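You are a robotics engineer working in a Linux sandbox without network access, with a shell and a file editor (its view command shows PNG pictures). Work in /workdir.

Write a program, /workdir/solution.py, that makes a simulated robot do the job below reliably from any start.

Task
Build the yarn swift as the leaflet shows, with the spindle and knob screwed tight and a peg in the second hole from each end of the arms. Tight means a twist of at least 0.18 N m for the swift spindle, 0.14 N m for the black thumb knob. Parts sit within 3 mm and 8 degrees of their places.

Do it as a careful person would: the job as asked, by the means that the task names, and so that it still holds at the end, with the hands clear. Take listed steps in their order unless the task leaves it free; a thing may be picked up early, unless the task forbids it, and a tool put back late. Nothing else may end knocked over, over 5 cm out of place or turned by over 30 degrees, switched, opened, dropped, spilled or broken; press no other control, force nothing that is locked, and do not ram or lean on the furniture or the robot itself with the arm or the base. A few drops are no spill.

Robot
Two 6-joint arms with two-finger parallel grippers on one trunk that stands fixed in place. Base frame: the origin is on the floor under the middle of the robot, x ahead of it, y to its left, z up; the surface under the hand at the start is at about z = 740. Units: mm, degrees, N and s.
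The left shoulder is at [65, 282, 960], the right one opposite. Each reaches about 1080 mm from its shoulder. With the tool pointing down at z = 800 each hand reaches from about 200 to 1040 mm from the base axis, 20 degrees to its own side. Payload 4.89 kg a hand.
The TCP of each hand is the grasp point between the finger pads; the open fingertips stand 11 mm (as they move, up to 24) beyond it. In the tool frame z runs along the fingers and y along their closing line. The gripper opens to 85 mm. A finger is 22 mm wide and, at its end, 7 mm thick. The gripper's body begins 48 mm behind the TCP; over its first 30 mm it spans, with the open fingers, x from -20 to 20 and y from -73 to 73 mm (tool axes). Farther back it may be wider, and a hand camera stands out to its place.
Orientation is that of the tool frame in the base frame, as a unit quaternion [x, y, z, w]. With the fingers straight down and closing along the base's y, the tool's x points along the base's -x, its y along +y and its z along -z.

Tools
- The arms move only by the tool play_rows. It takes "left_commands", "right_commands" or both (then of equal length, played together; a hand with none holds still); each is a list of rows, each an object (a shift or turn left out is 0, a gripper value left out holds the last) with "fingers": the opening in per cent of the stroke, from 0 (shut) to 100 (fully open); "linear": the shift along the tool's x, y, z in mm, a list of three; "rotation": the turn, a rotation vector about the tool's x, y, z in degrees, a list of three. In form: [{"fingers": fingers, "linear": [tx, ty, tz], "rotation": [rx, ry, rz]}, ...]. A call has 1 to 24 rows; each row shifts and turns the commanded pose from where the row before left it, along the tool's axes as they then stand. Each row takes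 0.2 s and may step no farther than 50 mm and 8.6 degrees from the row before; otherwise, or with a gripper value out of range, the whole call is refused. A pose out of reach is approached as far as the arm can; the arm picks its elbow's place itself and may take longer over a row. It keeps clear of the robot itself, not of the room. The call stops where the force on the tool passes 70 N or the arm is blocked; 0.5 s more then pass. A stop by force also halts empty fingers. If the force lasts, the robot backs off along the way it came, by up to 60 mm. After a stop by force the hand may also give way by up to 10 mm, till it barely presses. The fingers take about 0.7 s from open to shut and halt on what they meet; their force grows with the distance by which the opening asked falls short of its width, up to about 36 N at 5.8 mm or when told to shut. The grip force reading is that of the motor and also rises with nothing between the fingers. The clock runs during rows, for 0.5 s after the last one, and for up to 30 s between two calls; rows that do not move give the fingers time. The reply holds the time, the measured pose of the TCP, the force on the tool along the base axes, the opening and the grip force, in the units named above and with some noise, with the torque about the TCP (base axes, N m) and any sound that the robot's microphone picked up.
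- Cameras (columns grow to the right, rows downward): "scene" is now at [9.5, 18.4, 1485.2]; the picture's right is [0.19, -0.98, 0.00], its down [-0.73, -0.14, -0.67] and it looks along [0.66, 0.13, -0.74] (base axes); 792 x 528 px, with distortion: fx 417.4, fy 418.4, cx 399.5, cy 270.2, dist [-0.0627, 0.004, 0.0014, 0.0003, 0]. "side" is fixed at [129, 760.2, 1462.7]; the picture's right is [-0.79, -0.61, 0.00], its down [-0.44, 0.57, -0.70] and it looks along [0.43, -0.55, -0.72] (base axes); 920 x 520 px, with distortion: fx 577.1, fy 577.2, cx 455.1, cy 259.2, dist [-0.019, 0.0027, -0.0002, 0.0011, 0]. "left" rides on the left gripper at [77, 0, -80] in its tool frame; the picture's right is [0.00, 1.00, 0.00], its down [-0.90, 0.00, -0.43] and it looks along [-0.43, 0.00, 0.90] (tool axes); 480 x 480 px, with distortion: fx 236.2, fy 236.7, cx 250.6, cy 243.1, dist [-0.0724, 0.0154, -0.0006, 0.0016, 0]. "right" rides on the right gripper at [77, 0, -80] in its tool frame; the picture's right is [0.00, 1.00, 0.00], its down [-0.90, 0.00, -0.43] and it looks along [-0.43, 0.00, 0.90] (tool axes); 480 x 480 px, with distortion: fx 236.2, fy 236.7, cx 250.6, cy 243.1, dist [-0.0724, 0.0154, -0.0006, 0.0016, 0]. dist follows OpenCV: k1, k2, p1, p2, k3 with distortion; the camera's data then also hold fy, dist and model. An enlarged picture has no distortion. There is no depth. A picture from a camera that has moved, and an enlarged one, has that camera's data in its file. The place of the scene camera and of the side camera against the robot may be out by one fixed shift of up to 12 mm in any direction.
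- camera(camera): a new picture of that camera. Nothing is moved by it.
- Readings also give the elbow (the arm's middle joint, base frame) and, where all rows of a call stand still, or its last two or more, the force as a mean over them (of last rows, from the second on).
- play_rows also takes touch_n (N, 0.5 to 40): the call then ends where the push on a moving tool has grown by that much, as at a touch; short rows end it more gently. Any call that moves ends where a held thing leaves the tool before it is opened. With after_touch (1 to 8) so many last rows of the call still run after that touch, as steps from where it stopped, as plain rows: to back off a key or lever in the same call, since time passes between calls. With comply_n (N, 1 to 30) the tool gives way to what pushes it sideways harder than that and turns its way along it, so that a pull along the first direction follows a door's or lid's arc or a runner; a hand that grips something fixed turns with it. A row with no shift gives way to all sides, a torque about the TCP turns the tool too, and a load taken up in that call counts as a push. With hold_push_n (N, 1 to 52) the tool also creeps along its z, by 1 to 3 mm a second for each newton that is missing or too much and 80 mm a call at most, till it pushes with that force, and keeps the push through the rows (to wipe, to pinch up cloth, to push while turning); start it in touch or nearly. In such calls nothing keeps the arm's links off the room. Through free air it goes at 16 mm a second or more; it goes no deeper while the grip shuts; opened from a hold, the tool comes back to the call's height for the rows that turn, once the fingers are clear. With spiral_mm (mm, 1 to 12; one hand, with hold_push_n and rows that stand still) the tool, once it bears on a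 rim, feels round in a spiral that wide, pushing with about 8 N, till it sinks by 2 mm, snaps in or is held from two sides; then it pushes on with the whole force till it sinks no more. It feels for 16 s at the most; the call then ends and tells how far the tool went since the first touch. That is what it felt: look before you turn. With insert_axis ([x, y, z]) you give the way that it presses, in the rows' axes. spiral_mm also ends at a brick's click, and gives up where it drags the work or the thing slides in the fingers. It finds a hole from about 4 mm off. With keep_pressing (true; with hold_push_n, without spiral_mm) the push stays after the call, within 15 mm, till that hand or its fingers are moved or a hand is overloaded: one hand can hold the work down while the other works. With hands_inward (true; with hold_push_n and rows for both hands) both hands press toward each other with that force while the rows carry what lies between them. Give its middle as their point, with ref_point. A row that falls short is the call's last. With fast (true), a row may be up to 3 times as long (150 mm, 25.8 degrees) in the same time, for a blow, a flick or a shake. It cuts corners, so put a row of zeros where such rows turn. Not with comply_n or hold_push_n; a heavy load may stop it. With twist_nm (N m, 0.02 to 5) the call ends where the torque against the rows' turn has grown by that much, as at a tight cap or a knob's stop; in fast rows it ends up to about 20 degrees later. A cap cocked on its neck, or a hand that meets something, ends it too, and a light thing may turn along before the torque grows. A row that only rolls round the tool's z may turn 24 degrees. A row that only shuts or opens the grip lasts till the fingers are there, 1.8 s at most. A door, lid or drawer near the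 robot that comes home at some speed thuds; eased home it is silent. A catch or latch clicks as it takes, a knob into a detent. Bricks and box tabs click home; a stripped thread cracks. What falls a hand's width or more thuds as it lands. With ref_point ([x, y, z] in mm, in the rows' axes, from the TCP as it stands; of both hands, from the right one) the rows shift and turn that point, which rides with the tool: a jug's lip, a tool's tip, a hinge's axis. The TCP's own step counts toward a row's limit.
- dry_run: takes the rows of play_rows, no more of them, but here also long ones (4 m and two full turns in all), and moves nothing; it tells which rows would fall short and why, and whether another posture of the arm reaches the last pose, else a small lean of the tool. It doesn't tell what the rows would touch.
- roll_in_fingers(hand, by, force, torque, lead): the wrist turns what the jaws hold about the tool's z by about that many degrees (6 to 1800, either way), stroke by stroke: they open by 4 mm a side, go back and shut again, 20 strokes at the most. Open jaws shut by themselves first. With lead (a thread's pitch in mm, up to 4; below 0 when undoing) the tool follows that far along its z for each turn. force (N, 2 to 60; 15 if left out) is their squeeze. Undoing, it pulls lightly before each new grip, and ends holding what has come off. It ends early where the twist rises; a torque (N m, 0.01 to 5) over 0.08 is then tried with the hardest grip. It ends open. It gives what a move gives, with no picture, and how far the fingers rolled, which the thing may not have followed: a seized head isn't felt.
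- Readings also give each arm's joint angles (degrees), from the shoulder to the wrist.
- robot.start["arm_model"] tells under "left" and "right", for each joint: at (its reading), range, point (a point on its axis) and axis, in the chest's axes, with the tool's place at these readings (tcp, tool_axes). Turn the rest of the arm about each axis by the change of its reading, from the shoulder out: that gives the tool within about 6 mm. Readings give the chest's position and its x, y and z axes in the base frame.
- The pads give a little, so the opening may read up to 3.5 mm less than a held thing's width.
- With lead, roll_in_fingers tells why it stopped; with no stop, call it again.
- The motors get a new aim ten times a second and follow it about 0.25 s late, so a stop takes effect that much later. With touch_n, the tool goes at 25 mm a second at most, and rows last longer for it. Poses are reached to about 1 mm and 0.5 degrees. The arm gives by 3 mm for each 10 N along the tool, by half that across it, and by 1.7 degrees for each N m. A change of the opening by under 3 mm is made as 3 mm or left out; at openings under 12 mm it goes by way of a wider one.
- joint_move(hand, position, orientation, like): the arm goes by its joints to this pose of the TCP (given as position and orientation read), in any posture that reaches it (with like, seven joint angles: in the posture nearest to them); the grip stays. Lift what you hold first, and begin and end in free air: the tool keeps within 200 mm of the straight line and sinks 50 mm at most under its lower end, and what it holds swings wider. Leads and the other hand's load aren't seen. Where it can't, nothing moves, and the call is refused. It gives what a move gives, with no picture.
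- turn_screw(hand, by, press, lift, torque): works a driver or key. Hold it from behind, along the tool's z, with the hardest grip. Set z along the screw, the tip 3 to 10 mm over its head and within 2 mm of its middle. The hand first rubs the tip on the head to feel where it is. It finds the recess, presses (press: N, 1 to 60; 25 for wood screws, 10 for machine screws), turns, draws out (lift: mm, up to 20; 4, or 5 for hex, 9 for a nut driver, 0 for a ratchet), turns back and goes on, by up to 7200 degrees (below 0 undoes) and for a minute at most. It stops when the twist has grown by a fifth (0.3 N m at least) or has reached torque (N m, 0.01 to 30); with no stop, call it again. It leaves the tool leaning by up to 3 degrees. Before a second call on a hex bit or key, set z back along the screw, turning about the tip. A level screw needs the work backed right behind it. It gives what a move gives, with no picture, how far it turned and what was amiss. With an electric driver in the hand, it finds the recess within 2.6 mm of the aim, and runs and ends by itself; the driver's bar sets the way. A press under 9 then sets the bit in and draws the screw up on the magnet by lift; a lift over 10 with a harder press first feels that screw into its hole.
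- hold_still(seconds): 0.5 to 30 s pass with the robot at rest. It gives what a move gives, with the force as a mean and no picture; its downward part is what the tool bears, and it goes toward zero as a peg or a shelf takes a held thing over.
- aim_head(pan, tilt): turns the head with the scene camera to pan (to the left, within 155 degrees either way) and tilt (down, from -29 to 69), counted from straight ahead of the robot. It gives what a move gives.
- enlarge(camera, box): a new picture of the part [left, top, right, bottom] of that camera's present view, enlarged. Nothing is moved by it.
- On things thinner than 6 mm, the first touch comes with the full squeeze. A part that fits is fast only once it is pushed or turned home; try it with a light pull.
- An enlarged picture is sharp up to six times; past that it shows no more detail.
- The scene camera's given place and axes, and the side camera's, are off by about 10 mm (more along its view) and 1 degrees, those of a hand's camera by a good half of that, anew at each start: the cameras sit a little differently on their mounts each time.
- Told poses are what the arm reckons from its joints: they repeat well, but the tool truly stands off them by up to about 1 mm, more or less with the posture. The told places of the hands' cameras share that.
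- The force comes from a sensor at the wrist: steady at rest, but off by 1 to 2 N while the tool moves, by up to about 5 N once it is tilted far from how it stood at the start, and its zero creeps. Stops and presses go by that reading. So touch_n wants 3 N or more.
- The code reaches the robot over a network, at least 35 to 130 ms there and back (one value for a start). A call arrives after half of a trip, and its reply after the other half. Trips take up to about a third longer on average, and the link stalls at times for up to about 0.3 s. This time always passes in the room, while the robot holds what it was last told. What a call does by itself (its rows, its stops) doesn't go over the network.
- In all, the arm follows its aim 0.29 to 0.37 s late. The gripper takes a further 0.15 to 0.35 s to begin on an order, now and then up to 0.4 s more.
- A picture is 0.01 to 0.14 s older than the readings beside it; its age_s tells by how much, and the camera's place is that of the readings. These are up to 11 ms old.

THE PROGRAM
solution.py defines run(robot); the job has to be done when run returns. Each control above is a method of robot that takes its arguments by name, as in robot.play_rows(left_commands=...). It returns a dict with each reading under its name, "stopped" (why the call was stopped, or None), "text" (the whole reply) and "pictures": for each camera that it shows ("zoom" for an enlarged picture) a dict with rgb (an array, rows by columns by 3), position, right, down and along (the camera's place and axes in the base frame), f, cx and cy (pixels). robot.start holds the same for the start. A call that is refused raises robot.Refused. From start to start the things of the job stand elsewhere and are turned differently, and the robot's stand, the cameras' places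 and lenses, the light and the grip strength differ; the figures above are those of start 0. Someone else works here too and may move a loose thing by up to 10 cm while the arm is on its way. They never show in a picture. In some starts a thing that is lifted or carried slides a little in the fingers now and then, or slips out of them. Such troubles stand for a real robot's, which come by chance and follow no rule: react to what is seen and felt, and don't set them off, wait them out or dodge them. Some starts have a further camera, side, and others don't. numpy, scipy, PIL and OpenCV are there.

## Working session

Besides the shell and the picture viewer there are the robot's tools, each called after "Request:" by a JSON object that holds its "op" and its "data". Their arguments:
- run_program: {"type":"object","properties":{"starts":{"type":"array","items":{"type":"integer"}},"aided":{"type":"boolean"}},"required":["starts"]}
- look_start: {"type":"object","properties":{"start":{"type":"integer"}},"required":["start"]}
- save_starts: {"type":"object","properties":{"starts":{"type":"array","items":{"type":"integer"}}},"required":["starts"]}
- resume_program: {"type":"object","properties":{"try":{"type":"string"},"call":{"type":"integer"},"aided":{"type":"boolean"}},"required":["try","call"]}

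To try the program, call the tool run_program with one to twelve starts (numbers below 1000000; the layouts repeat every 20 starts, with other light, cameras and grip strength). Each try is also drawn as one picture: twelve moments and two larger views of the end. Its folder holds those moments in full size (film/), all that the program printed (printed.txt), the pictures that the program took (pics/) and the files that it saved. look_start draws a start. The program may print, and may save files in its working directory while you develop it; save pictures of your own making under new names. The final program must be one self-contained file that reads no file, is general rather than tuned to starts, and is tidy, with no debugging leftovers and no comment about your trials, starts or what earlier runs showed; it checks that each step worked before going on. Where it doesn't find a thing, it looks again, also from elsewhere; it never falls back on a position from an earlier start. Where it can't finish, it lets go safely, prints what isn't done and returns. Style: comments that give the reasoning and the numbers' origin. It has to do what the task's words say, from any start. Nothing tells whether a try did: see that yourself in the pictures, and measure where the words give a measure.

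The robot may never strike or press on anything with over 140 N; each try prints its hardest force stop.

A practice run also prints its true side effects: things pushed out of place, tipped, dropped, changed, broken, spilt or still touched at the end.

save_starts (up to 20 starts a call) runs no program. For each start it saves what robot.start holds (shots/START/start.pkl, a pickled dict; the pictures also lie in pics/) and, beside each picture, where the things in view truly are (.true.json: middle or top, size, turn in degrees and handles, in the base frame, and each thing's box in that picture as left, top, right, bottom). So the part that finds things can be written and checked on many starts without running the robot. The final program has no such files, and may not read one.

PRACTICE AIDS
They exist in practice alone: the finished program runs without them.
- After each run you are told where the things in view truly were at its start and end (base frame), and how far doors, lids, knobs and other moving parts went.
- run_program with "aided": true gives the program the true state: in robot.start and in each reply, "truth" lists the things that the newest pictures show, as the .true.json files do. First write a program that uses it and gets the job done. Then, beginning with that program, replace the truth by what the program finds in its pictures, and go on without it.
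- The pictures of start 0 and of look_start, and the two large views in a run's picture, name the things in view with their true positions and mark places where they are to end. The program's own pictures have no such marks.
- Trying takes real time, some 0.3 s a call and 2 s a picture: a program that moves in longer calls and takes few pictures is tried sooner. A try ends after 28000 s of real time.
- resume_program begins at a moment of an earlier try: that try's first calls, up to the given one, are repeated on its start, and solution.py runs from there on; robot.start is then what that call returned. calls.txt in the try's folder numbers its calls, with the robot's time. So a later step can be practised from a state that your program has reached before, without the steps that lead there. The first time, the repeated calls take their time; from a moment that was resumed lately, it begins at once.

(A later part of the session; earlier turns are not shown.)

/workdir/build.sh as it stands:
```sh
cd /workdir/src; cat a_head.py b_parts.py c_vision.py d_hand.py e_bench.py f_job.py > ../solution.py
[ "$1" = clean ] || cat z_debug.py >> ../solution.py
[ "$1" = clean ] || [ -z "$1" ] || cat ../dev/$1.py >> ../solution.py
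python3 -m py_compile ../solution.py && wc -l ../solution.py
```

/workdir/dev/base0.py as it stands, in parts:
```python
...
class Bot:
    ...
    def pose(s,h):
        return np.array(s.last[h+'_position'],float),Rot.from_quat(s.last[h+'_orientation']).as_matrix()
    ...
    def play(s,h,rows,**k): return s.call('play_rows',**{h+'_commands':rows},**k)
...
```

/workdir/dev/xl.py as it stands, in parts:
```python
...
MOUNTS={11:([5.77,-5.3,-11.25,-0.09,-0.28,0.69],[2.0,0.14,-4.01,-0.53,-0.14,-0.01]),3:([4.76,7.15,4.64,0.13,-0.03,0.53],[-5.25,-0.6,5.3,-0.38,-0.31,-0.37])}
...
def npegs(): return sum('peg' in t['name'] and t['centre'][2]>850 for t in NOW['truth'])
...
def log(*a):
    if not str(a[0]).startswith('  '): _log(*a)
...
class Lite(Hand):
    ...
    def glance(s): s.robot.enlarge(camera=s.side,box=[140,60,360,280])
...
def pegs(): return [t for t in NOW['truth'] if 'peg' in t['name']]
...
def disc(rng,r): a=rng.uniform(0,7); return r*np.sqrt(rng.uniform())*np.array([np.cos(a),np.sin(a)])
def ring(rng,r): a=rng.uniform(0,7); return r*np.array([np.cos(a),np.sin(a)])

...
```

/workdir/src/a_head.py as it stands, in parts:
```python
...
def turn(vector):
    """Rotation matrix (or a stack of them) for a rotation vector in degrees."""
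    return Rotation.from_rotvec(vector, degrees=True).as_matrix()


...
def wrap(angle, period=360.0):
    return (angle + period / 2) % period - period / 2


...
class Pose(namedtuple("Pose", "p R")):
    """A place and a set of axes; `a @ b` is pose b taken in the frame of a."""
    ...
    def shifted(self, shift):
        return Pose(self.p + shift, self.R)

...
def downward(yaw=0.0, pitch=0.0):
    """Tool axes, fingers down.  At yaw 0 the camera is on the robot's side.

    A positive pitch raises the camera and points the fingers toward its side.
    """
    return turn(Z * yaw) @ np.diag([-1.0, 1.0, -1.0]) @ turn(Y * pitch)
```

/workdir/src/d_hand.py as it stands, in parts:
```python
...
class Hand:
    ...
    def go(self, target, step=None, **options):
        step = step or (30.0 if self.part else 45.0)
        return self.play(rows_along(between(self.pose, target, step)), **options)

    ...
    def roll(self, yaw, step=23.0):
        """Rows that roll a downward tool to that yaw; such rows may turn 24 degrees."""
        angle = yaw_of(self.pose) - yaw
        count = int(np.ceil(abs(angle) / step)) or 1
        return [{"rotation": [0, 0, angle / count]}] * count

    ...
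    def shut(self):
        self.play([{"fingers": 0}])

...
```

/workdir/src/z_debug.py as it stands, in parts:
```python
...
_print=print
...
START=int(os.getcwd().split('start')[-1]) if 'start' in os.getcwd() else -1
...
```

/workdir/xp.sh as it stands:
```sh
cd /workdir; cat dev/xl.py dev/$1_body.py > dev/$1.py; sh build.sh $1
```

```bash
cd /workdir && cat src/c_vision.py src/z_debug.py
```

```text
# -------------------------------------------------------------------- vision

# Ranges of log brightness, log red/blue and log green excess, each counted
# from the green table in the same picture, which cancels exposure and cast.
COLOURS = {
    "table": ((-1.0, -0.16, -0.045), (0.5, 0.16, 0.06)),
    "board": ((-0.75, -0.12, -0.17), (-0.15, 0.12, -0.06)),
    "pale": ((-0.6, 0.26, -0.10), (0.6, 0.80, 0.02)),
    "dark": ((-1.4, 0.14, -0.22), (-0.1, 0.85, -0.11)),
    "white": ((0.02, -0.12, -0.16), (0.9, 0.16, -0.06)),
    "steel": ((-0.19, -0.12, -0.16), (0.9, 0.20, -0.06)),
    "brass": ((-1.0, 0.55, 0.02), (0.7, 2.00, 0.60)),
    "black": ((-1.7, -0.12, -0.17), (-0.55, 0.12, -0.06)),
}
FINGER_ROW = 290  # below this row of a whole picture the hand's own fingers show


class View:
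    """A picture, with its camera's place corrected for the mounting error."""

    def __init__(self, picture, mount):
        self.rgb = np.asarray(picture["rgb"], np.float32)
        self.told = Pose(np.array(picture["position"], float),
                         np.column_stack([picture[k] for k in ("right", "down", "along")]))
        self.focal = np.array([picture["f"], picture.get("fy", picture["f"])], np.float32)
        self.centre = np.array([picture["cx"], picture["cy"]], np.float32)
        self.dist = [float(k) for k in picture.get("dist", [0.0] * 5)]
        self.fields, self.masks = {}, {}
        self.correct(mount)

    def correct(self, mount):
        self.camera = self.told @ Pose(mount[:3], turn(mount[3:]))

    def pixels(self, q):
        """Pixels of points given in the camera's own axes (OpenCV lens model)."""
        k1, k2, p1, p2 = self.dist[:4]
        depth = np.maximum(q[..., 2], 1.0)
        a, b = q[..., 0] / depth, q[..., 1] / depth
        r = np.minimum(a * a + b * b, 4.0)
        k = 1 + r * (k1 + k2 * r)
        return (self.centre[0] + self.focal[0] * (a * k + 2 * p1 * a * b + p2 * (r + 2 * a * a)),
                self.centre[1] + self.focal[1] * (b * k + 2 * p2 * a * b + p1 * (r + 2 * b * b)))

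    def project(self, points):
        return self.pixels((points - self.camera.p) @ self.camera.R)

    def place(self, local, places, axes):
        """Pixels of a part's points for a whole stack of trial poses."""
        axes = (self.camera.R.T @ axes).astype(np.float32)
        places = ((places - self.camera.p) @ self.camera.R).astype(np.float32)
        return self.pixels(places[:, None] + local.astype(np.float32) @ axes.transpose(0, 2, 1))

    def edges(self, blur):
        """Edge direction as (cos, sin) of twice the gradient's angle.

        Dividing by the strongest gradient nearby makes faint and bold edges
        count alike and peak on the edge itself; the floor, a multiple of the
        median, keeps the grain of the picture from counting as an edge.
        """
        blur = max(0.7, round(blur * 4) / 4)
        if blur not in self.fields:
            image = cv2.GaussianBlur(np.sqrt(self.rgb), (0, 0), blur)
            # Dark wood differs from the grey board in hue more than in brightness.
            image -= 0.75 * image.mean(2, keepdims=True)
            gx, gy = (cv2.Sobel(image, cv2.CV_32F, *order) for order in ((1, 0), (0, 1)))
            xx, xy, yy = ((a * b).sum(2) for a, b in ((gx, gx), (gx, gy), (gy, gy)))
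            reach = 2 * int(1.5 * blur + 0.5) + 1
            scale = cv2.dilate(xx + yy, np.ones((reach, reach))) + 4 * np.median(xx + yy) + 1e-3
            self.fields[blur] = np.dstack([xx - yy, 2 * xy]) / scale[..., None]
        return self.fields[blur]

    def mask(self, colour):
        """1 where a whole picture shows that colour within the table's outline."""
        if not self.masks:
            red, green, blue = cv2.split(np.log(cv2.GaussianBlur(self.rgb, (0, 0), 0.9) + 8))
            tone = np.dstack([green, red - blue, green - (red + blue) / 2])
            greenish = (tone[..., 2] > 0.07) & (red < green + 0.03) & (green > 4.2)
            if greenish.any():
                tone -= np.median(tone[greenish], axis=0)
            found = {name: cv2.inRange(tone, *limits) // 255 for name, limits in COLOURS.items()}
            table = cv2.morphologyEx(found["table"], cv2.MORPH_OPEN, np.ones((9, 9)))
            within = np.zeros_like(table)
            if table.any():
                cv2.fillConvexPoly(within, cv2.convexHull(cv2.findNonZero(table)), 1)
            within[FINGER_ROW:] = 0
            self.masks = {name: (m * within).astype(np.float32) for name, m in found.items()}
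        return self.masks[colour]

    def blank(self, part, pose):
        """Takes a thing that is accounted for out of the mask of its colour."""
        points = pose.points(part.body())
        if ((points - self.camera.p) @ self.camera.axis).min() > 10:
            hull = cv2.convexHull(np.column_stack(self.project(points)).round().astype(np.int32))
            cv2.fillConvexPoly(self.mask(part.colour), hull, 0)


def look_up(image, pixels):
    """Bilinear values of an image at 2-D arrays of pixels; 0 outside it."""
    u, v = (np.asarray(c, np.float32) for c in pixels)
    step = 30000  # remap takes no more rows than 32767
    return np.concatenate([cv2.remap(image, u[i:i + step], v[i:i + step], cv2.INTER_LINEAR)
                           for i in range(0, len(u), step)])


def facing(view, places, axes):
    """The same poses, each spun about its z so that x points at the camera."""
    up = axes[:, :, 2]
    side = unit(np.cross(up, view.camera.p - places + 1e-3 * X))
    return np.stack([np.cross(side, up), side, up], axis=2)


def visible_outline(part, view, pose):
    """The part's outline, less what the part itself hides."""
    if part.round:
        pose = Pose(pose.p, facing(view, pose.p[None], pose.R[None])[0])
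    eye = pose.inverse().points(view.camera.p)
    outline = part.outline(eye)
    sights = outline[:, None, :3] + unit(eye - outline[:, None, :3]) * np.arange(1, 70, 1.0)[:, None]
    hidden = part.contains(sights).any(1)
    return outline if hidden.all() else outline[~hidden]


def edge_match(part, outline, view, places, axes, blurs):
    """For each trial pose and outline point, how well a picture edge runs there.

    blurs are in mm on the part.  Also tells which points lie in the picture.
    """
    if part.round:
        axes = facing(view, places, axes)
    u, v = view.place(outline[:, :3], places, axes)
    du, dv = view.place(outline[:, :3] + outline[:, 3:], places, axes)
    du, dv = du - u, dv - v
    per_mm = view.focal[0] / np.linalg.norm((places + axes @ Z * part.height / 2).mean(0) - view.camera.p)
    field = sum(look_up(view.edges(b * per_mm), (u, v)) for b in blurs) / len(blurs)
    match = (field[..., 0] * (dv * dv - du * du) - field[..., 1] * 2 * du * dv) / (du * du + dv * dv + 1e-6)
    rows, columns = view.rgb.shape[:2]
    return np.maximum(match, 0), (u > 0) & (u < columns - 1) & (v > 0) & (v < rows - 1)


def quality_of(part, view, pose):
    """The mean match of the outline in one picture, from 0 to 1."""
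    match, seen = edge_match(part, visible_outline(part, view, pose), view, pose.p[None], pose.R[None], (0.6,))
    return float(match[seen].sum() / max(seen.sum(), 0.4 * seen.size))


def colour_match(part, view, places, axes):
    """Share of the part that has its colour, less that of its surroundings."""
    patches = part.patches(lying=tilt_of(axes[0, :, 2]) > 45)
    if part.round:
        axes = facing(view, places, axes)
    inside, outside = (look_up(view.mask(part.colour), view.place(local, places, axes)).mean(1) for local in patches)
    if part.colour == "black":  # it shines in places, and its shadow is black too
        return 0.5 + 0.5 * inside - 0.15 * outside
    return inside - 0.7 * outside


def evolve(score, trials, keep, rounds):
    """Differential evolution from the best of many trials; best first."""
    values = score(trials)
    order = np.argsort(-values)[:keep]
    trials, values = trials[order], values[order]
    for _ in range(rounds):
        leaders = trials[RANDOM.integers(keep // 6, size=keep)]
        a, b = trials[RANDOM.integers(keep, size=(2, keep))]
        bred = trials + 0.6 * (leaders - trials) + RANDOM.uniform(0.3, 0.9, (keep, 1)) * (a - b)
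        new = score(bred)
        trials, values = np.where((new > values)[:, None], bred, trials), np.maximum(new, values)
        order = np.argsort(-values)
        trials, values = trials[order], values[order]
    return trials


def fit(part, views, guess, spread, frame=None, effort=2500):
    """The pose near `guess` whose outline best lies on the pictures' edges.

    spread gives the range of three shifts and three turns along the axes of
    `frame` (the top of the part, if left out); zero holds one fixed.  Returns
    the pose and its quality: the mean match, from 0 to 1, in the worst view.
    """
    frame = frame or guess.moved(Z * part.height)
    spread = np.array(spread, float)

    def poses(trials):
        moves = trials * spread
        turns = turn(moves[:, 3:] @ frame.R.T)
        return frame.p + moves[:, :3] @ frame.R.T + turns @ (guess.p - frame.p), turns @ guess.R

    def best(trials):
        return Pose(*(stack[0] for stack in poses(trials[:1])))

    def scorer(near, blurs):
        outlines = [visible_outline(part, view, near) for view in views]

        def score(trials):
            places, axes = poses(trials)
            match = sum(edge_match(part, outline, view, places, axes, blurs)[0].mean(1)
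                        for outline, view in zip(outlines, views))
            # A weak pull toward the guess settles what the views leave open.
            beyond = np.maximum(np.abs(trials) - 1, 0).sum(1)
            return match / len(views) - 0.02 * (trials ** 2).sum(1) - beyond
        return score

    free = spread > 0
    # Wide edges first, to find the right basin; then sharp ones, for precision.
    trials = evolve(scorer(guess, (1.5, 0.6)), RANDOM.uniform(-1, 1, (effort, 6)) * free, 96, 20)
    sharp = scorer(best(trials), (0.6, 0.3))
    pose = best(evolve(sharp, trials[:30].repeat(10, 0) + RANDOM.normal(0, 0.05, (300, 6)) * free, 60, 25))
    return pose, min(quality_of(part, view, pose) for view in views)


def candidates(part, view, level, lying, count):
    """Likely poses of a part with its middle at height `level`, from a grid search."""
    step = 4.0 if not part.round else 3.0 if lying and part.tall else 2.0
    x, y = np.meshgrid(np.arange(-480, 480, step), np.arange(-480, 480, step))
    middles = np.column_stack([x.ravel(), y.ravel(), np.zeros(x.size)]) + at_height(view.camera.p, level)
    # Only places with the colour close by are worth a test.
    coloured = middles + (0 if lying else part.patches()[0].mean(0) - Z * part.height / 2)
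    near = cv2.dilate(view.mask(part.colour), np.ones((7, 7)))
    middles = middles[look_up(near, view.project(coloured[:, None]))[:, 0] > 0.5]
    if not len(middles):
        return []
    if lying:
        turns = [turn(Z * yaw) @ turn(Y * 90) for yaw in (range(0, 360, 6) if part.tall else range(0, 180, 20))]
    else:
        turns = [turn(Z * yaw) for yaw in ([0] if part.round else range(-90, 90, 3))]
    scores = np.array([colour_match(part, view, middles - R[:, 2] * part.height / 2, np.tile(R, (len(middles), 1, 1)))
                       for R in turns])
    best, axes = scores.max(0), np.array(turns)[scores.argmax(0)]
    places = middles - axes[:, :, 2] * part.height / 2
    if part.round and not lying:  # shadows blur a small part's colour, but not its rim
        outline = visible_outline(part, view, upright(at_height(view.camera.p, places[0, 2]) + X * 100))
        best *= 2 * edge_match(part, outline, view, places, axes, (1.5,))[0].mean(1)
    found = []
    while len(found) < count and best.max() > 0.2:
        k = best.argmax()
        found.append(Pose(places[k], axes[k]))
        best[np.linalg.norm(places - places[k], axis=1) < 30] = 0
    return found


def spot(part, view, level, spread, lying=False, count=4):
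    """Sightings of a part in one whole picture as (merit, pose), best first."""
    found = []
    for guess in candidates(part, view, level, lying, count):
        if lying:
            pose, quality = fit(part.bare, [view], guess, spread, middle(part, guess), effort=1200)
        else:
            pose, quality = fit(part, [view], guess, spread, effort=600)
        found.append((quality * float(colour_match(part, view, pose.p[None], pose.R[None])[0]), pose))
    return sorted(found, key=lambda pair: -pair[0])


def solve_mount(views, marks, height, doubt):
    """The camera's mounting error from sightings of one point.

    marks are that point's pixels in the views; its height is known to within
    `doubt`.  The priors are the errors that the robot's description gives:
    about 6 mm and 0.6 degrees.  Returns the mount, the point and each view's
    leftover error in mm.
    """
    def misses(values):
        result = []
        for view, mark in zip(views, marks):
            view.correct(values[:6])
            scale = np.linalg.norm(values[6:] - view.camera.p) / view.focal[0]
            result.append((np.array(view.project(values[6:])) - mark) * scale)
        return np.array(result)

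    def residuals(values):
        return np.r_[misses(values).ravel() / 0.2, values[:3] / 6, values[3:6] / 0.6, (values[8] - height) / doubt]

    start = np.r_[np.zeros(6), at_height(views[0].told.p, height)]
    values = least_squares(residuals, least_squares(residuals, start).x, loss="soft_l1").x
    return values[:6], values[6:], np.linalg.norm(misses(values), axis=1)



# ---- practice-only instrumentation
import pickle, time, traceback, sys, os
np.set_printoptions(precision=1,suppress=True,linewidth=200)
LOG=open('log.txt','w'); NOW={'t':0,'calls':0,'n':0,'k':0}; FITS=open('fits00.pkl','wb')
def log(*a): 
    _print('%6.1f c%d'%(NOW['t'],NOW['calls']),*a,file=LOG,flush=True)
_print=print
def print(*a):
    log('>>>',*a)
    if not str(a[0]).startswith('done') or 'pegs' in a[0]: _print('%.0f'%NOW['t'],*a)
def pp(p): return '%s tilt %.1f yaw %.1f'%(p.p,p.tilt,p.yaw if p.tilt<45 else heading(p.axis))
_View=View.__init__
def _v(self,picture,mount):
    _View(self,picture,mount); self.raw={k:v for k,v in picture.items() if k!='rgb'}; self.call=NOW['calls']; self.truth=NOW.get('truth',[])
View.__init__=_v
_correct=View.correct
def _c(self,mount): _correct(self,mount); self.mount=np.array(mount)
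View.correct=_c
TRUE={'notched foot':'notched','cross foot':'cross','pale arm':'pale','dark arm':'dark','spacer':'spacer','nylon ring':'ring','brass washer':'washer','thumb knob':'knob','spindle':'spindle','peg':'peg'}
def err(part,pose):
    A=NOW.get('truth',[]); get=lambda k:[t for t in A if k in t['name'].split()]
    if part in (ROD_TIP,FOOT_HOLE,PEG_HOLE):
        P=[np.array(t['centre']) for t in get('spindle' if part is ROD_TIP else 'notched')] if part is not PEG_HOLE else [t['centre']+turn(Z*t['yaw'])@X*s*128 for t in get('pale')+get('dark') for s in (1,-1)]
        return '| ERR %s'%min(((pose.p-p)[:2] for p in P),key=np.linalg.norm) if P else ''
    h={'peg':106,'spindle':108}.get(part.name,part.height)
    c=pose.points(Z*h/2); T=get(TRUE.get(part.name,'#'))
    if not T: return ''
    t=min(T,key=lambda t:np.linalg.norm(c-t['centre']))
    return '| ERR %s tilt %s'%(c-t['centre'],t['tilt'])+('' if part.round else ' dyaw %.1f'%wrap(pose.yaw-t['yaw'],180))
def dump(**d):
    global FITS
    if FITS.tell()>25e6: NOW['k']+=1; FITS=open('fits%02d.pkl'%NOW['k'],'wb')
    pickle.dump(d,FITS); FITS.flush()
def pack(v): return (v.raw,v.mount,v.call,cv2.imencode('.jpg',v.rgb.astype(np.uint8),[1,97,cv2.IMWRITE_JPEG_SAMPLING_FACTOR,cv2.IMWRITE_JPEG_SAMPLING_FACTOR_444])[1])
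_fit=fit
def fit(part,views,guess,spread,frame=None,effort=2500):
    pose,q=_fit(part,views,guess,spread,frame,effort); who=sys._getframe(1).f_code.co_name
    if who not in('spot','calibrate'):
        NOW['n']+=1
        log('  fit#%d'%NOW['n'],who,part.name,'q %.2f'%q,pp(pose),'d',pose.p-guess.p,err(part,pose))
        name=[k+e for k,v in list(globals().items()) if isinstance(v,(Bar,Round)) for e,m in (('',v),('.bare',v.bare)) if m is part] or [part.name.upper()+'.lower_end(42)']
        dump(n=NOW['n'],who=who,part=name[0],views=[pack(v) for v in views],cams=[tuple(v.camera) for v in views],guess=tuple(guess),spread=spread,frame=frame and tuple(frame),pose=tuple(pose),q=q,effort=effort,truth=views[-1].truth)
    return pose,q
_spot=spot
def spot(part,view,level,spread,lying=False,count=4):
    r=_spot(part,view,level,spread,lying,count); log('    spot',part.name,'lying' if lying else '%.0f'%level,['%.2f@%.0f,%.0f'%(m,*middle(part,p).p[:2]) for m,p in r[:5] if m>0.15]); return r
def wrap_method(cls,name,after):
    f=getattr(cls,name)
    def g(self,*a,**k):
        r=f(self,*a,**k); after(self,r,*a,**k); return r
    setattr(cls,name,g)
def _play(h,r,rows,**o):
    if 'twist_nm' in o or r or len(rows)<7 and rows[-1]=={} and rows[0]!={}: log('      ',h.side[0],o,'STOP' if r else '','p',h.pose.p,'yaw %.1f'%yaw_of(h.pose),'F',h.force,'Tz %.2f w %.1f'%(h.torque[2],h.width))
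wrap_method(Hand,'play',_play)
def _survey(b,r,h,p,parts): NOW['n']+=1; log('  survey#%d'%NOW['n'],h.side,h.pose.p); dump(n=NOW['n'],who='survey',views=[pack(r[0])],truth=r[0].truth)
wrap_method(Bench,'survey',_survey)
wrap_method(Hand,'land',lambda h,r,p:(NOW.update(aim=p),log('       land off',h.load.p-p)))
wrap_method(Hand,'lower',lambda h,r,z,step,**o:log('       lower %.1f off'%z,h.load.p-at_height(NOW['aim'],z),'STOP' if r else '',h.force))
wrap_method(Hand,'feel',lambda h,r:log('       feel',r))
wrap_method(Hand,'shut',lambda h,r:log('  shut w',h.width,h.pose.p))
wrap_method(Builder,'follow_feet',lambda b,r:log('  yaws',[(k,t['yaw']) for k in ('notched','pale','spindle','knob') for t in NOW.get('truth',[]) if k in t['name'].split()]))
wrap_method(Bench,'calibrate',lambda b,r,h,f,d:log('  mount',h.side,np.round(h.mount,2).tolist(),pp(r)))
wrap_method(Bench,'plan_grasp',lambda b,r,h,part,pose,g:log('  no grasp',h.side,part.name,pp(pose)) if r is None else log('  grasp',h.side,part.name,pp(pose),'tool yaw %.0f lean %.0f'%(yaw_of(r[0]),180-r[0].tilt),'open',r[1],'clear %.1f'%clearance(r[0],hand_boxes(r[1]),b.obstacles(but=pose))))
wrap_method(Hand,'measure_grip',lambda h,r:log('  held',h.held.p,'axis',h.held.R[:2,2]*57.3))
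wrap_method(Builder,'watch',lambda b,r,*a:log('  held',b.right.held.p,'axis',b.right.held.R[:2,2]*57.3))
wrap_method(Builder,'choose_site',lambda b,r:log('  site',r))
wrap_method(Bench,'clear_place',lambda b,r,h:log('  clear place',r))
class Counted:
    def __init__(s,r): s.r=r; s.start=r.start; s.Refused=r.Refused
    def __getattr__(s,n):
        def f(**k):
            r=getattr(s.r,n)(**k); NOW['calls']+=1; NOW['t']=r.get('t',NOW['t'])
            if r.get('truth'): NOW['truth']=r['truth']
            if r.get('stopped') and 'as was asked' not in r['stopped'] and 'torque grew' not in r['stopped']: log('  STOPPED',r['stopped'][:200])
            extra=[l for l in r['text'].split('\n') if n=='play_rows' and not l.startswith(('left','right','t:','chest','head','stopped'))]
            if extra: log('  TEXT',[e[:200] for e in extra])
            return r
        return f
START=int(os.getcwd().split('start')[-1]) if 'start' in os.getcwd() else -1
_run=run
def run(robot):
    t0=time.time(); c0=time.process_time()
    try: _run(Counted(robot))
    except Exception: log(traceback.format_exc()); raise
    finally: log('real',time.time()-t0,'cpu',time.process_time()-c0)
```

```bash
cd /workdir && cat dev/xl.py; cat dev/p9_body.py; ls dev; ls; cat dev/pegtrace.py
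```

```text
# ---- experiment helpers
MOUNTS={11:([5.77,-5.3,-11.25,-0.09,-0.28,0.69],[2.0,0.14,-4.01,-0.53,-0.14,-0.01]),3:([4.76,7.15,4.64,0.13,-0.03,0.53],[-5.25,-0.6,5.3,-0.38,-0.31,-0.37])}
MOUNTS.update({4: ([2.77, -4.42, -12.0, 0.14, -0.03, 0.1], [-6.22, -1.76, 1.27, 0.85, 0.19, -1.07]), 0: ([5.6, -2.39, -0.71, 0.08, 0.16, -0.18], [2.51, 1.9, 1.42, -0.22, 0.22, 0.09]), 8: ([8.1, 2.52, -0.26, -0.59, -0.41, 0.52], [-0.8, -0.79, 4.7, 0.08, -0.18, -0.57]), 9: ([1.13, 5.06, 5.75, -0.47, -0.22, 0.12], [-2.3, -8.97, 19.26, -0.11, -0.54, -0.21]), 2: ([1.39, -1.81, 0.2, -0.03, -0.39, 0.98], [-5.96, 2.87, -3.48, 0.49, -0.24, 0.18]), 6: ([-0.8, -0.04, -3.13, -0.2, 0.09, -0.31], [0.34, -3.4, 1.25, -0.46, 0.13, -0.44])})
def setup(robot):
    b=Builder(robot); b.left.mount,b.right.mount=map(np.array,MOUNTS[START]); return b
def tr(tag=''):
    A=NOW.get('truth',[])
    s=' '.join('%s %s t%s y%s'%(k,[int(c) for c in t['centre']],int(t['tilt']),int(t['yaw'])) for k in ('notched','pale','dark','knob','peg') for t in A if k in t['name'].split())
    log(tag,s)
SHOT=[0]
def save(v,tag=''):
    SHOT[0]+=1; cv2.imwrite('x%03d.jpg'%SHOT[0],v.rgb[...,::-1].astype(np.uint8)); tr('x%03d %s'%(SHOT[0],tag))
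def brief(tag=''):
    A=NOW.get('truth',[])
    s=' '.join('%s t%d y%d'%(k,t['tilt'],t['yaw']) for k in ('pale','dark') for t in A if k in t['name'].split())
    s+=' | '+' '.join('%s t%d'%([int(c) for c in t['centre']],t['tilt']) for t in A if 'peg' in t['name'] and t['centre'][1]>-200)
    log(tag,s)
def npegs(): return sum('peg' in t['name'] and t['centre'][2]>850 for t in NOW['truth'])
_log=log
def log(*a):
    if not str(a[0]).startswith('  '): _log(*a)
def sane():
    P=[t for t in NOW['truth'] if 'peg' in t['name']]
    return all(t['tilt']<4 and 864<t['centre'][2] for t in P)
class Lite(Hand):
    def __init__(s,robot,side,mount):
        s.robot,s.side=robot,side; s.outward=1 if side=='left' else -1; s.base=np.array([60.,420*s.outward,960.]); s.mount=np.array(mount); s.part=s.held=s.origin=None
        s.read(robot.start); s.lens=None
    def glance(s): s.robot.enlarge(camera=s.side,box=[140,60,360,280])
def ball_box(L,p,size=60):
    v=View(L.robot.camera(camera='left')['pictures']['left'],L.mount) if L.lens is None else L.lens; L.lens=v
    u,w=v.project(np.array(p,float)); return [int(u-size/2),int(w-size/2),int(u+size/2),int(w+size/2)]
def film(L,box,n,pts):
    out=[]
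    for k in range(n):
        v=View(L.robot.enlarge(camera='left',box=box)['pictures']['zoom'],L.mount); row=[]
        for p in pts:
            g=upright(p); pose,q=_fit(PEG,[v],g,(3,3,0,0,0,4),Pose(g.p,v.camera.R),effort=500)
            row.append(np.r_[pose.points(Z*97)-g.points(Z*97),q])
        out.append(np.concatenate(row))
    return np.array(out)
def pegs(): return [t for t in NOW['truth'] if 'peg' in t['name']]
def state(): return np.array([t['yaw'] for t in pegs()]+[t['yaw'] for t in NOW['truth'] if 'arm' in t['name'].split()])
def cycle_test(robot,n,choose,release,which=2,prepare=None):
    rng=np.random.default_rng(int(time.time())); L,R=Lite(robot,'left',MOUNTS[START][0]),Lite(robot,'right',MOUNTS[START][1])
    L.glance(); L.glance(); L.glance(); L.glance(); L.glance(); L.glance(); R.play([{"fingers":38}]); L.glance()
    if not sane(): log('first release exploded'); return
    if prepare: prepare(L,R)
    for k in range(n):
        c=np.array(pegs()[which]['centre']); before=state()
        home=Pose(np.array([c[0]+0.8,c[1],883.]),downward())
        R.go(home,3.0); R.shut(); f0=R.force
        h,tilt,off=choose(rng); pivot=np.array([c[0],c[1],821.])
        T=turn(np.r_[tilt,0]); pose=Pose(pivot+T@(R.pose.p-pivot)+np.r_[off,h],T@R.pose.R)
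        R.go(pose,1.0); f=R.force-f0; L.glance(); held=pegs()[which]; ok=sane()
        release(R); L.glance()
        d=wrap(state()-before) if len(state())==len(before) else 'x'
        log('%d h%.1f'%(k,h),'tilt',tilt,'off',off,'F',f,'held z%d t%d'%(held['centre'][2],held['tilt']),'d',d,'' if sane() else 'BOOM %s'%('after' if ok else 'while held'))
        if not sane(): return
def disc(rng,r): a=rng.uniform(0,7); return r*np.sqrt(rng.uniform())*np.array([np.cos(a),np.sin(a)])
def ring(rng,r): a=rng.uniform(0,7); return r*np.array([np.cos(a),np.sin(a)])

def scene_glance(L): L.glance=lambda:L.robot.camera(camera='scene')
def hold_arm(L,name,r,pitch=0,press=0,flip=0):
    T=[t for t in NOW['truth'] if name in t['name'].split() and 'arm' in t['name']][0]; yaw=T['yaw']
    if np.sin(np.radians(yaw))<0: yaw=wrap(yaw+180)
    arm=upright(at_height(T['centre'],811),yaw)
    tool=backed(Pose(arm.points([r,0,4+11*abs(np.sin(np.radians(pitch)))]),downward(wrap(yaw+flip),pitch)),reach(34))
    L.open(50); L.go(Pose(at_height(tool.p,1000)+[0,120,0],tool.R)); L.go(Pose(at_height(tool.p,1000),tool.R)); L.go(tool.shifted(Z*30),20.); L.settle(tool.shifted(Z*25)); log('stop',L.go(tool,3.,touch_n=5),L.pose.p-tool.p)
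    f=L.feel(); L.shut(); log('held',L.width,L.feel()-f)
    if press: L.go(L.pose.shifted(-Z*press),0.5); log('pressed',L.feel()-f)
    scene_glance(L); L.glance(); brief('holding')
def prep(L,R):
    axes=downward(-90,-60); cam=np.array([440,300,1010.]); eye=np.array([77,0,-80.])
    L.go(Pose(cam-axes@eye,axes)); NOW['L']=L
    NOW['box']=ball_box(L,[467,-76,885],100); R.play(R.roll(90))
def filmed(R):
    L=NOW['L']; t0=NOW['t']; R.play([{"fingers":38,"rotation":[0,0,1.0]}]); log('call took %.2f w %.1f'%(NOW['t']-t0,R.width),R.force); SHOT[0]=0
    for k in range(10):
        r=R.robot.enlarge(camera='left',box=NOW['box']); SHOT[0]+=1; p=r['pictures']['zoom']; NOW.setdefault('ims',{})[k]=np.asarray(p['rgb'])[...,::-1]; brief(' x%d age %s'%(SHOT[0],p.get('age_s')))
    R.play([{}])
def _run(robot):
    global downward
    d=downward
    def prep2(L,R):
        global downward
        prep(L,R); downward=lambda *a:d(90)
    cycle_test(robot,30,lambda g:(1.5,ring(g,3.0),disc(g,0.5)),filmed,prepare=prep2)
    for k,im in NOW['ims'].items(): cv2.imwrite('x%03d.jpg'%(k+1),im)
base0.py
base1.py
c1.py
col.py
ds.py
e1.py
e2.py
e3.py
e4.py
e5.py
e6.py
e7.py
fv.py
g.py
geo.py
p1.py
p1_body.py
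p2.py
p2_body.py
p3.py
p3_body.py
p4.py
p4_body.py
p5.py
p5_body.py
p6.py
p6_body.py
p7.py
p7_body.py
p8.py
p8_body.py
p9.py
p9_body.py
pegtrace.py
sv.py
t1.py
t2.py
t3.py
t4.py
t5.py
t6.py
vt.py
w1.py
w2.py
w3.py
w4.py
w5.py
w6.py
w7.py
w8.py
w9.py
x1.py
x2.py
xl.py
xlib.py
__pycache__
build.sh
dev
last.sh
mont.py
pics
runs
shots
solution.py
src
src_v1
src_v2
src_v3
start0
xb.sh
xp.sh
import sys,glob,pickle,numpy as np
run=sys.argv[1]; last=None
for f in sorted(glob.glob(f'/workdir/runs/{run}/fits*.pkl')):
    with open(f,'rb') as h:
        while True:
            try: d=pickle.load(h)
            except EOFError: break
            T=d['truth']; P=[t for t in T if 'peg' in t['name'].split()]; A=[t for t in T if 'arm' in t['name'].split()]
            if not any(t['name'].endswith('knob') and t['centre'][2]>845 and t['centre'][2]<851 for t in T) : continue
            s=' '.join('%d,%d,%d/%d'%(*t['centre'],t['tilt']) for t in P)+' | '+' '.join('%s y%d t%d'%(t['name'][:4],t['yaw'],t['tilt']) for t in A)
            if s!=last: print(d['n'],'c%d'%d['views'][-1][2],d['who'],s)
            last=s
```

```bash
cd /workdir && ls runs | tail -22; for r in runs/024* runs/025* runs/026* runs/027* runs/033*; do echo $r; ls $r $r/film | tr '\n' ' '; echo; tail -3 $r/calls.txt; done; cat runs/033*/log.txt | grep -v ' x[0-9]' | tail -20
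```

```text
018_start11
019_start11
020_start11
021_start11
022_start11
022_start3
023_start0
023_start2
023_start4
023_start6
023_start8
023_start9
024_start4
025_start4
026_start4
027_start4
028_start4
029_start4
030_start4
031_start4
032_start4
033_start4
runs/024_start4
runs/024_start4: calls.txt film.png fits00.pkl log.txt printed.txt solution.py x001.jpg x002.jpg x003.jpg x004.jpg x005.jpg x006.jpg x007.jpg x008.jpg x009.jpg x010.jpg x011.jpg x012.jpg x013.jpg x014.jpg x015.jpg x016.jpg x017.jpg x018.jpg x019.jpg x020.jpg x021.jpg x022.jpg x023.jpg x024.jpg x025.jpg 
926 1277.1 s hold_still
927 1277.1 s enlarge
928 1278.7 s hold_still
runs/025_start4
runs/025_start4: calls.txt film.png fits00.pkl log.txt printed.txt solution.py 
888 1260.1 s play_rows
889 1261.6 s play_rows
890 1261.7 s enlarge
runs/026_start4
runs/026_start4: calls.txt film.png fits00.pkl log.txt printed.txt solution.py x001.jpg x002.jpg x003.jpg x004.jpg x005.jpg x006.jpg x007.jpg x008.jpg x009.jpg x010.jpg x011.jpg x012.jpg x013.jpg x014.jpg 
902 1263.4 s enlarge
903 1264.9 s play_rows
904 1264.9 s enlarge
runs/027_start4
runs/027_start4: calls.txt film.png fits00.pkl log.txt printed.txt solution.py x001.jpg x002.jpg x003.jpg x004.jpg x005.jpg x006.jpg x007.jpg x008.jpg x009.jpg x010.jpg 
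896 1260.6 s enlarge
897 1260.7 s enlarge
898 1260.7 s enlarge
runs/033_start4
runs/033_start4: calls.txt film film.png fits00.pkl log.txt pics printed.txt solution.py x001.jpg x002.jpg x003.jpg x004.jpg x005.jpg x006.jpg x007.jpg x008.jpg x009.jpg x010.jpg  runs/033_start4/film: 00_1257s.png 01_1257s.png 02_1257s.png 03_1257s.png 04_1257s.png 05_1257s.png 06_1285s.png 07_1285s.png 08_1285s.png 09_1285s.png 10_1285s.png 11_1285s.png 
947 1284.5 s enlarge
948 1285.4 s play_rows
949 1285.4 s enlarge
1269.5 c16 call took 1.60 w 31.9 [-0.5  1.  -2.4]
1270.9 c28 0 h1.5 tilt [-1.9  2.3] off [-0.1 -0.3] F [ 0.7  0.3 -0.7] held z868 t4 d [ 0.  0. -2.  1.  1.  1.] 
1276.7 c33 call took 1.70 w 31.9 [-0.9  0.6 -1.9]
1278.2 c45 1 h1.5 tilt [-2.3  2. ] off [-0.5 -0.1] F [ 0.  -0.2 -0.2] held z868 t4 d [ 0.  0. -2.  0.  0. -1.] 
1283.9 c50 call took 1.60 w 31.9 [ 0.9  1.5 -2.8]
1285.4 c62 2 h1.5 tilt [2.7 1.3] off [0.2 0.3] F [ 0.1 -0.2 -0.4] held z867 t4 d [-141.   75.  165.  153.   -5.   -5.] BOOM while held
1285.4 c62 real 86.57511353492737 cpu 0.727774498ls: cannot access 'runs/024_start4/film': No such file or directory
ls: cannot access 'runs/025_start4/film': No such file or directory
ls: cannot access 'runs/026_start4/film': No such file or directory
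ls: cannot access 'runs/027_start4/film': No such file or directory
```

```bash
cd /workdir && for r in runs/028* runs/029* runs/031* runs/032*; do echo $r; tail -9 $r/log.txt | cut -c1-200; done; nproc; free -g
```

```text
runs/028_start4
1391.1 c164 25 h1.5 tilt [-0.4  0.6] off [0.4 0.4] F [ 0.1  0.  -0.1] held z867 t1 d [0. 0. 0. 0. 0. 0.] 
1396.1 c170 26 h1.5 tilt [ 1.  -1.7] off [-0.  -0.7] F [ 0.3 -0.4 -0.7] held z868 t2 d [0. 1. 0. 0. 0. 0.] 
1400.8 c176 27 h1.5 tilt [ 0.8 -0.4] off [-0.1  0.6] F [0.2 0.1 0.4] held z867 t1 d [ 0. -1.  0.  0.  0.  0.] 
1405.9 c182 28 h1.5 tilt [-1.2  0.2] off [-0.2 -0.4] F [ 0.   0.1 -0.4] held z867 t2 d [0. 0. 0. 0. 0. 0.] 
1410.8 c188 29 h1.5 tilt [-0.8  0.5] off [0.  0.2] F [ 0.  -0.2 -0.3] held z868 t1 d [1. 1. 0. 0. 0. 0.] 
1415.7 c194 30 h1.5 tilt [0.8 0.2] off [-0.5 -0.4] F [0.6 0.6 0.1] held z868 t1 d [0. 0. 0. 0. 0. 0.] 
1421.0 c200 31 h1.5 tilt [ 1.5 -0.5] off [-0.6  0.1] F [ 1.1  0.7 -0.8] held z867 t2 d [-1. -1.  0.  0.  0.  0.] 
1426.1 c206 32 h1.5 tilt [-1.8  0.6] off [-0.6  0.3] F [ 0.5  1.  -1. ] held z867 t2 d [-42. 153. -41. -18.  -5.  -4.] BOOM after
1426.1 c206 real 343.19702434539795 cpu 1.085025455
runs/029_start4
1265.7 c14 0 h1.5 tilt [ 1.9 -2.3] off [-0.3 -0.2] F [ 0.3  0.4 -0.8] held z868 t3 d [ 0.  0. -1.  0.  0.  0.] 
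1271.2 c20 1 h1.5 tilt [-2.7 -1.4] off [0.1 0.1] F [-0.2 -0.8  0.1] held z867 t4 d [ 0.  0. -2.  0.  1.  0.] 
1276.7 c26 2 h1.5 tilt [3.  0.2] off [0.1 0.2] F [ 0.4  0.5 -0.6] held z868 t3 d [-1. -1. -1.  0. -1.  0.] 
1282.3 c32 3 h1.5 tilt [2.8 1.2] off [0.5 0.1] F [-0.8  1.  -0.5] held z867 t3 d [1. 1. 0. 0. 0. 0.] 
1287.8 c38 4 h1.5 tilt [ 2.4 -1.9] off [0.2 0. ] F [-0.5 -0.3 -0.3] held z867 t3 d [0. 0. 0. 0. 0. 0.] 
1293.1 c44 5 h1.5 tilt [-1.8  2.4] off [-0.4 -0.3] F [ 0.6 -0.5 -0.4] held z867 t3 d [0. 0. 1. 0. 0. 0.] 
1298.6 c50 6 h1.5 tilt [-0.3  3. ] off [ 0.5 -0.2] F [-1.6 -1.  -0.4] held z868 t3 d [0. 0. 0. 1. 1. 1.] 
1303.8 c56 7 h1.5 tilt [0.3 3. ] off [0.2 0.1] F [-0.1  0.3  0.1] held z868 t3 d [ -40.  -14.   29. -102.   -4.   -4.] BOOM after
1303.8 c56 real 104.13177299499512 cpu 0.33069309399999997
runs/031_start4
1275.5 c16 stop False [0.2 0.6 0.6]
1280.6 c19 held 34.0 [0.  0.2 0.3]
1280.6 c20 holding pale t0 y32 dark t0 y-58 | [684, 61, 866] t0 [507, 101, 866] t0 [467, -76, 866] t0 [642, -116, 866] t0
1285.7 c26 0 h1.5 tilt [2.9 0.6] off [-0.2  0.1] F [ 0.3  0.2 -0.5] held z867 t3 d [ 0.  0. -1.  0.  0.  0.] 
1292.0 c32 1 h1.5 tilt [-3.   0.5] off [0.2 0.2] F [ 0.1  0.1 -0.4] held z868 t3 d [152. -45.  81. 157.   0.   0.] BOOM after
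1292.0 c32 real 69.8525276184082 cpu 0.21319778899999997
runs/032_start4
1349.7 c96 10 h1.5 tilt [-2.9  0.9] off [ 0.3 -0.2] F [-0.1  0.4  0. ] held z867 t4 d [ 0.  0. -2.  0.  0.  0.] 
1357.6 c104 11 h1.5 tilt [-1.  -2.8] off [-0.2 -0.3] F [ 0.1 -0.6 -0.8] held z867 t3 d [ 0.  0. -2.  0.  0.  0.] 
1365.5 c112 12 h1.5 tilt [-3.  -0.2] off [-0.4 -0.2] F [ 2.1  0.9 -0.9] held z867 t4 d [ 0.  0. -1.  0.  0.  0.] 
1373.7 c120 13 h1.5 tilt [-3.  -0.4] off [0.2 0. ] F [ 0.1 -0.1  0. ] held z868 t3 d [ 0.  0. -2.  0.  0.  0.] 
1381.8 c128 14 h1.5 tilt [1.4 2.6] off [0.4 0.3] F [-0.6 -0.8  0.4] held z867 t3 d [ 0.  0.  1.  0.  0. -1.] 
1390.2 c136 15 h1.5 tilt [2.6 1.5] off [0.3 0.1] F [-0.2  0.3 -0.1] held z867 t3 d [ 0.  0. -1.  0.  0.  1.] 
1398.3 c144 16 h1.5 tilt [-0.2  3. ] off [-0.3 -0.1] F [ 0.5  0.9 -0.9] held z867 t3 d [-53.  57. -17.  34.  -7.  -6.] BOOM after
1398.3 c144 w 17.2
1398.3 c144 real 378.9580523967743 cpu 1.152517929
2
               total        used        free      shared  buff/cache   available
Mem:               3           0           3           0           0           3
Swap:              0           0           0
```

```bash
cd /workdir && cat >> dev/xl.py <<'EOF'

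def mine(R): 
    P=pegs(); return min(P,key=lambda t:np.linalg.norm((np.array(t['centre'])-R.pose.p)[:2])) if P else None
def bench(robot,n,conds,yaw=32,z=883.,fingers=32,seed=None):
    """conds: name -> f(rng,R,pivot) that poses the held peg and releases it. Goes on after booms."""
    rng=np.random.default_rng(seed or int(time.time())); L,R=Lite(robot,'left',MOUNTS[START][0]),Lite(robot,'right',MOUNTS[START][1]); NOW['L']=L
    for _ in range(6): L.glance()
    R.play([{"fingers":38}]); L.glance()
    R.play(R.roll(yaw)+[{"fingers":fingers}]); tally={k:[0,0] for k in conds}; names=list(conds)
    for k in range(n):
        t=mine(R); c=np.array(t['centre'],float)
        if t['tilt']>4 or not 864<c[2]<869 or np.linalg.norm((c-R.pose.p)[:2])>25: log('lost',t['centre'],t['tilt']); break
        R.go(Pose(np.array([c[0]+0.8,c[1],z]),downward(yaw)),3.0); R.shut()
        name=names[k%len(names)]; n0=npegs()
        info=conds[name](rng,R,np.array([c[0],c[1],821.])); L.glance(); u=mine(R)
        boom=abs(wrap(u['yaw']-t['yaw']))>12 or u['tilt']>3 or u['centre'][2]>867
        tally[name][0]+=1; tally[name][1]+=boom
        log(k,name,info,'n',n0,'dyaw %d t%d z%d'%(wrap(u['yaw']-t['yaw']),u['tilt'],u['centre'][2]),'BOOM' if boom else '')
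        for _ in range(8):
            if not boom: break
            R.shut(); R.robot.hold_still(seconds=3); L.glance(); t=mine(R)
            if R.width<10: break
            A=[a for a in NOW['truth'] if 'pale' in a['name'] and 'arm' in a['name']][0]
            hole=min((np.array(A['centre'])+turn(Z*A['yaw'])@X*s*128 for s in (1,-1)),key=lambda p:np.linalg.norm(p-R.pose.p))
            R.go(R.pose.shifted(Z*(867-t['centre'][2])),1.0)
            R.play([{"fingers":fingers}]); L.glance(); u=mine(R)
            boom=abs(wrap(u['yaw']-t['yaw']))>12 or u['tilt']>3 or u['centre'][2]>867
            log('  '.strip()+'calm?',t['centre'],t['tilt'],'->',u['centre'],u['tilt'],'n',npegs(),boom)
    _print(tally); log(tally)
def posed(h,tilt,off=0.5,fingers=32):
    def f(g,R,pivot):
        t,o=ring(g,tilt),disc(g,off); T=turn(np.r_[t,0])
        R.go(Pose(pivot+T@(R.pose.p-pivot)+np.r_[o,h],T@R.pose.R),1.0); R.play([{"fingers":fingers}]); return '%s %s'%(t,o)
    return f
EOF
cat > dev/q1_body.py <<'EOF'
def _run(robot):
    bench(robot,80,{'h1.5t3':posed(1.5,3),'h0.3t3':posed(0.3,3)})
EOF
sh xp.sh q1
```

```text
1918 ../solution.py
```

Request:
{"op": "resume_program", "data": {"try": "023_start4", "call": 887, "aided": true}}

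```text
start 4: the program ran to its end; ended at 1592 s after 307 calls; force stops 0; side effects: none; picture: runs/034_start4/film.png
truly, at the start (base frame, mm): notched swift foot middle [577.0, 71.0, 752.0], turned -180.0 degrees; swift cross foot middle [508.0, 221.0, 758.0], turned -15.0 degrees; wooden spacer middle [471.0, -400.0, 757.0], turned 170.0 degrees; nylon bearing ring middle [390.0, -301.0, 750.0], turned 23.0 degrees; brass washer middle [517.0, -267.0, 750.0], turned 63.0 degrees; pale swift arm middle [549.0, 375.0, 755.0], turned -15.0 degrees; dark swift arm middle [529.0, 298.0, 755.0], turned -15.0 degrees; yarn peg middle [651.0, -277.0, 800.0], turned -99.0 degrees; yarn peg middle [639.0, -351.0, 800.0], turned -99.0 degrees; yarn peg middle [626.0, -425.0, 800.0], turned -99.0 degrees; yarn peg middle [547.0, -412.0, 800.0], turned -99.0 degrees; swift spindle middle [572.0, -264.0, 801.0], turned -99.0 degrees; black thumb knob middle [389.0, -401.0, 756.0], turned -137.0 degrees; parts board middle [525.0, -332.0, 754.0], turned -99.0 degrees; leaflet middle [865.0, 72.0, 873.0], turned -83.0 degrees; parts board middle [529.0, 298.0, 743.0], turned -105.0 degrees
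truly, at the end (base frame, mm): notched swift foot middle [582.0, -5.0, 752.0], turned -147.0 degrees; swift cross foot middle [582.0, -5.0, 752.0], turned -56.0 degrees; wooden spacer middle [582.0, -5.0, 791.0], turned 168.0 degrees; nylon bearing ring middle [582.0, -4.0, 806.0], turned 24.0 degrees; brass washer middle [582.0, -5.0, 833.0], turned 57.0 degrees; pale swift arm middle [582.0, -4.0, 820.0], turned 36.0 degrees; dark swift arm middle [582.0, -4.0, 820.0], turned -53.0 degrees; yarn peg middle [711.0, 130.0, 749.0], turned -2.0 degrees; yarn peg middle [620.0, 126.0, 749.0], turned -121.0 degrees; yarn peg middle [337.0, -233.0, 749.0], turned 167.0 degrees; yarn peg middle [758.0, -38.0, 748.0], turned -153.0 degrees; swift spindle middle [582.0, -5.0, 796.0], turned -125.0 degrees; black thumb knob middle [582.0, -5.0, 849.0], turned -113.0 degrees; parts board middle [525.0, -332.0, 754.0], turned -99.0 degrees; parts board middle [529.0, 298.0, 743.0], turned -105.0 degrees; leaflet middle [865.0, 72.0, 873.0], turned -83.0 degrees
{'h1.5t3': [24, 7], 'h0.3t3': [23, 2]}
```

```bash
cd /workdir && cut -c1-150 runs/034_start4/log.txt | cut -d' ' -f3-
```

```text
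0 h1.5t3 [-1.1  2.8] [0.4 0.2] n 4 dyaw -1 t0 z866 
1 h0.3t3 [0.8 2.9] [0.4 0.2] n 4 dyaw 0 t0 z866 
2 h1.5t3 [2.2 2. ] [ 0.2 -0.4] n 4 dyaw 0 t0 z866 
3 h0.3t3 [-2.9 -0.7] [-0.3 -0.4] n 4 dyaw 0 t0 z866 
4 h1.5t3 [ 2.7 -1.4] [0.1 0.5] n 4 dyaw 0 t0 z866 
5 h0.3t3 [3.  0.5] [0.3 0.2] n 4 dyaw 1 t0 z866 
6 h1.5t3 [-2.9 -0.8] [ 0.2 -0.2] n 4 dyaw 0 t0 z866 
7 h0.3t3 [-2.9  0.7] [0.3 0.1] n 4 dyaw 0 t0 z866 
8 h1.5t3 [-0.2  3. ] [-0.2  0.2] n 4 dyaw 97 t6 z868 BOOM
calm? [469.0, -77.0, 866.0] 3 -> [467.0, -76.0, 866.0] 0 n 1 False
9 h0.3t3 [ 0.3 -3. ] [ 0.2 -0.1] n 1 dyaw -73 t1 z866 BOOM
calm? [468.0, -75.0, 866.0] 2 -> [468.0, -76.0, 866.0] 0 n 1 False
10 h1.5t3 [-0.7  2.9] [-0.2  0.5] n 1 dyaw 53 t5 z864 BOOM
calm? [471.0, -75.0, 866.0] 3 -> [472.0, -72.0, 867.0] 5 n 1 True
calm? [471.0, -74.0, 866.0] 1 -> [471.0, -75.0, 866.0] 0 n 1 False
11 h0.3t3 [0.4 3. ] [0.3 0.2] n 1 dyaw 0 t0 z866 
12 h1.5t3 [2.7 1.3] [ 0.5 -0.1] n 1 dyaw -1 t0 z866 
13 h0.3t3 [1.5 2.6] [ 0.2 -0. ] n 1 dyaw -1 t0 z866 
14 h1.5t3 [-1.  -2.8] [-0.1 -0.4] n 1 dyaw 0 t0 z866 
15 h0.3t3 [-2.7  1.3] [0.4 0.3] n 1 dyaw 0 t0 z866 
16 h1.5t3 [0.9 2.9] [ 0.1 -0. ] n 1 dyaw -1 t0 z866 
17 h0.3t3 [-0.6 -2.9] [-0.4 -0.2] n 1 dyaw 0 t0 z866 
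18 h1.5t3 [ 1.4 -2.6] [-0.3  0.4] n 1 dyaw -34 t10 z872 BOOM
calm? [478.0, -72.0, 872.0] 9 -> [473.0, -75.0, 866.0] 1 n 1 True
calm? [473.0, -76.0, 866.0] 0 -> [474.0, -75.0, 866.0] 0 n 1 False
19 h0.3t3 [0.6 2.9] [-0.2  0.4] n 1 dyaw 0 t0 z866 
20 h1.5t3 [2.5 1.7] [0.1 0.2] n 1 dyaw 0 t0 z866 
21 h0.3t3 [-1.   2.8] [-0.4 -0. ] n 1 dyaw 1 t0 z866 
22 h1.5t3 [-1.   2.8] [0.3 0. ] n 1 dyaw 0 t0 z866 
23 h0.3t3 [ 0.6 -2.9] [-0.2 -0. ] n 1 dyaw -156 t0 z866 BOOM
calm? [474.0, -73.0, 866.0] 1 -> [474.0, -74.0, 866.0] 0 n 1 False
24 h1.5t3 [2.9 0.7] [0.2 0.3] n 1 dyaw -3 t0 z866 
25 h0.3t3 [3.  0.5] [-0.1  0.1] n 1 dyaw 1 t0 z866 
26 h1.5t3 [2.5 1.7] [0.5 0.1] n 1 dyaw -2 t0 z866 
27 h0.3t3 [ 1.9 -2.3] [-0.  -0.4] n 1 dyaw 0 t0 z866 
28 h1.5t3 [-2.9 -0.8] [-0.2  0.4] n 1 dyaw -1 t0 z866 
29 h0.3t3 [-0.7  2.9] [-0.2 -0.3] n 1 dyaw 0 t0 z866 
30 h1.5t3 [-0.8  2.9] [0.5 0.1] n 1 dyaw -39 t1 z866 BOOM
calm? [476.0, -75.0, 866.0] 1 -> [475.0, -76.0, 866.0] 0 n 1 False
31 h0.3t3 [1.9 2.4] [ 0.3 -0.2] n 1 dyaw 0 t0 z866 
32 h1.5t3 [2.  2.3] [0.3 0.2] n 1 dyaw 2 t0 z866 
33 h0.3t3 [ 0.1 -3. ] [0.1 0.3] n 1 dyaw -1 t0 z866 
34 h1.5t3 [3.  0.5] [-0.  -0.3] n 1 dyaw 2 t0 z866 
35 h0.3t3 [-2.9 -0.6] [0.3 0.1] n 1 dyaw 0 t0 z866 
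36 h1.5t3 [ 0.3 -3. ] [0.4 0.1] n 1 dyaw -33 t1 z866 BOOM
calm? [476.0, -77.0, 866.0] 1 -> [476.0, -77.0, 866.0] 0 n 1 False
37 h0.3t3 [3.  0.3] [ 0.3 -0.4] n 1 dyaw 1 t0 z866 
38 h1.5t3 [0.3 3. ] [-0.   0.1] n 1 dyaw 0 t0 z866 
39 h0.3t3 [-2.3 -1.9] [-0.1 -0.3] n 1 dyaw 0 t0 z866 
40 h1.5t3 [2.7 1.2] [-0.2  0.4] n 1 dyaw 1 t0 z866 
41 h0.3t3 [ 2.2 -2. ] [-0.3 -0.2] n 1 dyaw 0 t0 z866 
42 h1.5t3 [-0.2  3. ] [0.3 0.1] n 1 dyaw -52 t2 z866 BOOM
calm? [477.0, -79.0, 866.0] 2 -> [477.0, -78.0, 866.0] 0 n 1 False
43 h0.3t3 [-0.3  3. ] [ 0.3 -0.1] n 1 dyaw 0 t0 z866 
44 h1.5t3 [-2.9  0.8] [0.3 0.2] n 1 dyaw 0 t1 z866 
45 h0.3t3 [-0. -3.] [ 0.1 -0.2] n 1 dyaw 0 t0 z866 
46 h1.5t3 [ 2.7 -1.3] [0.2 0.1] n 1 dyaw 102 t161 z830 BOOM
lost [337.0, -233.0, 749.0] 89
{'h1.5t3': [24, 7], 'h0.3t3': [23, 2]}
real 865.9654574394226 cpu 2.310443224
```

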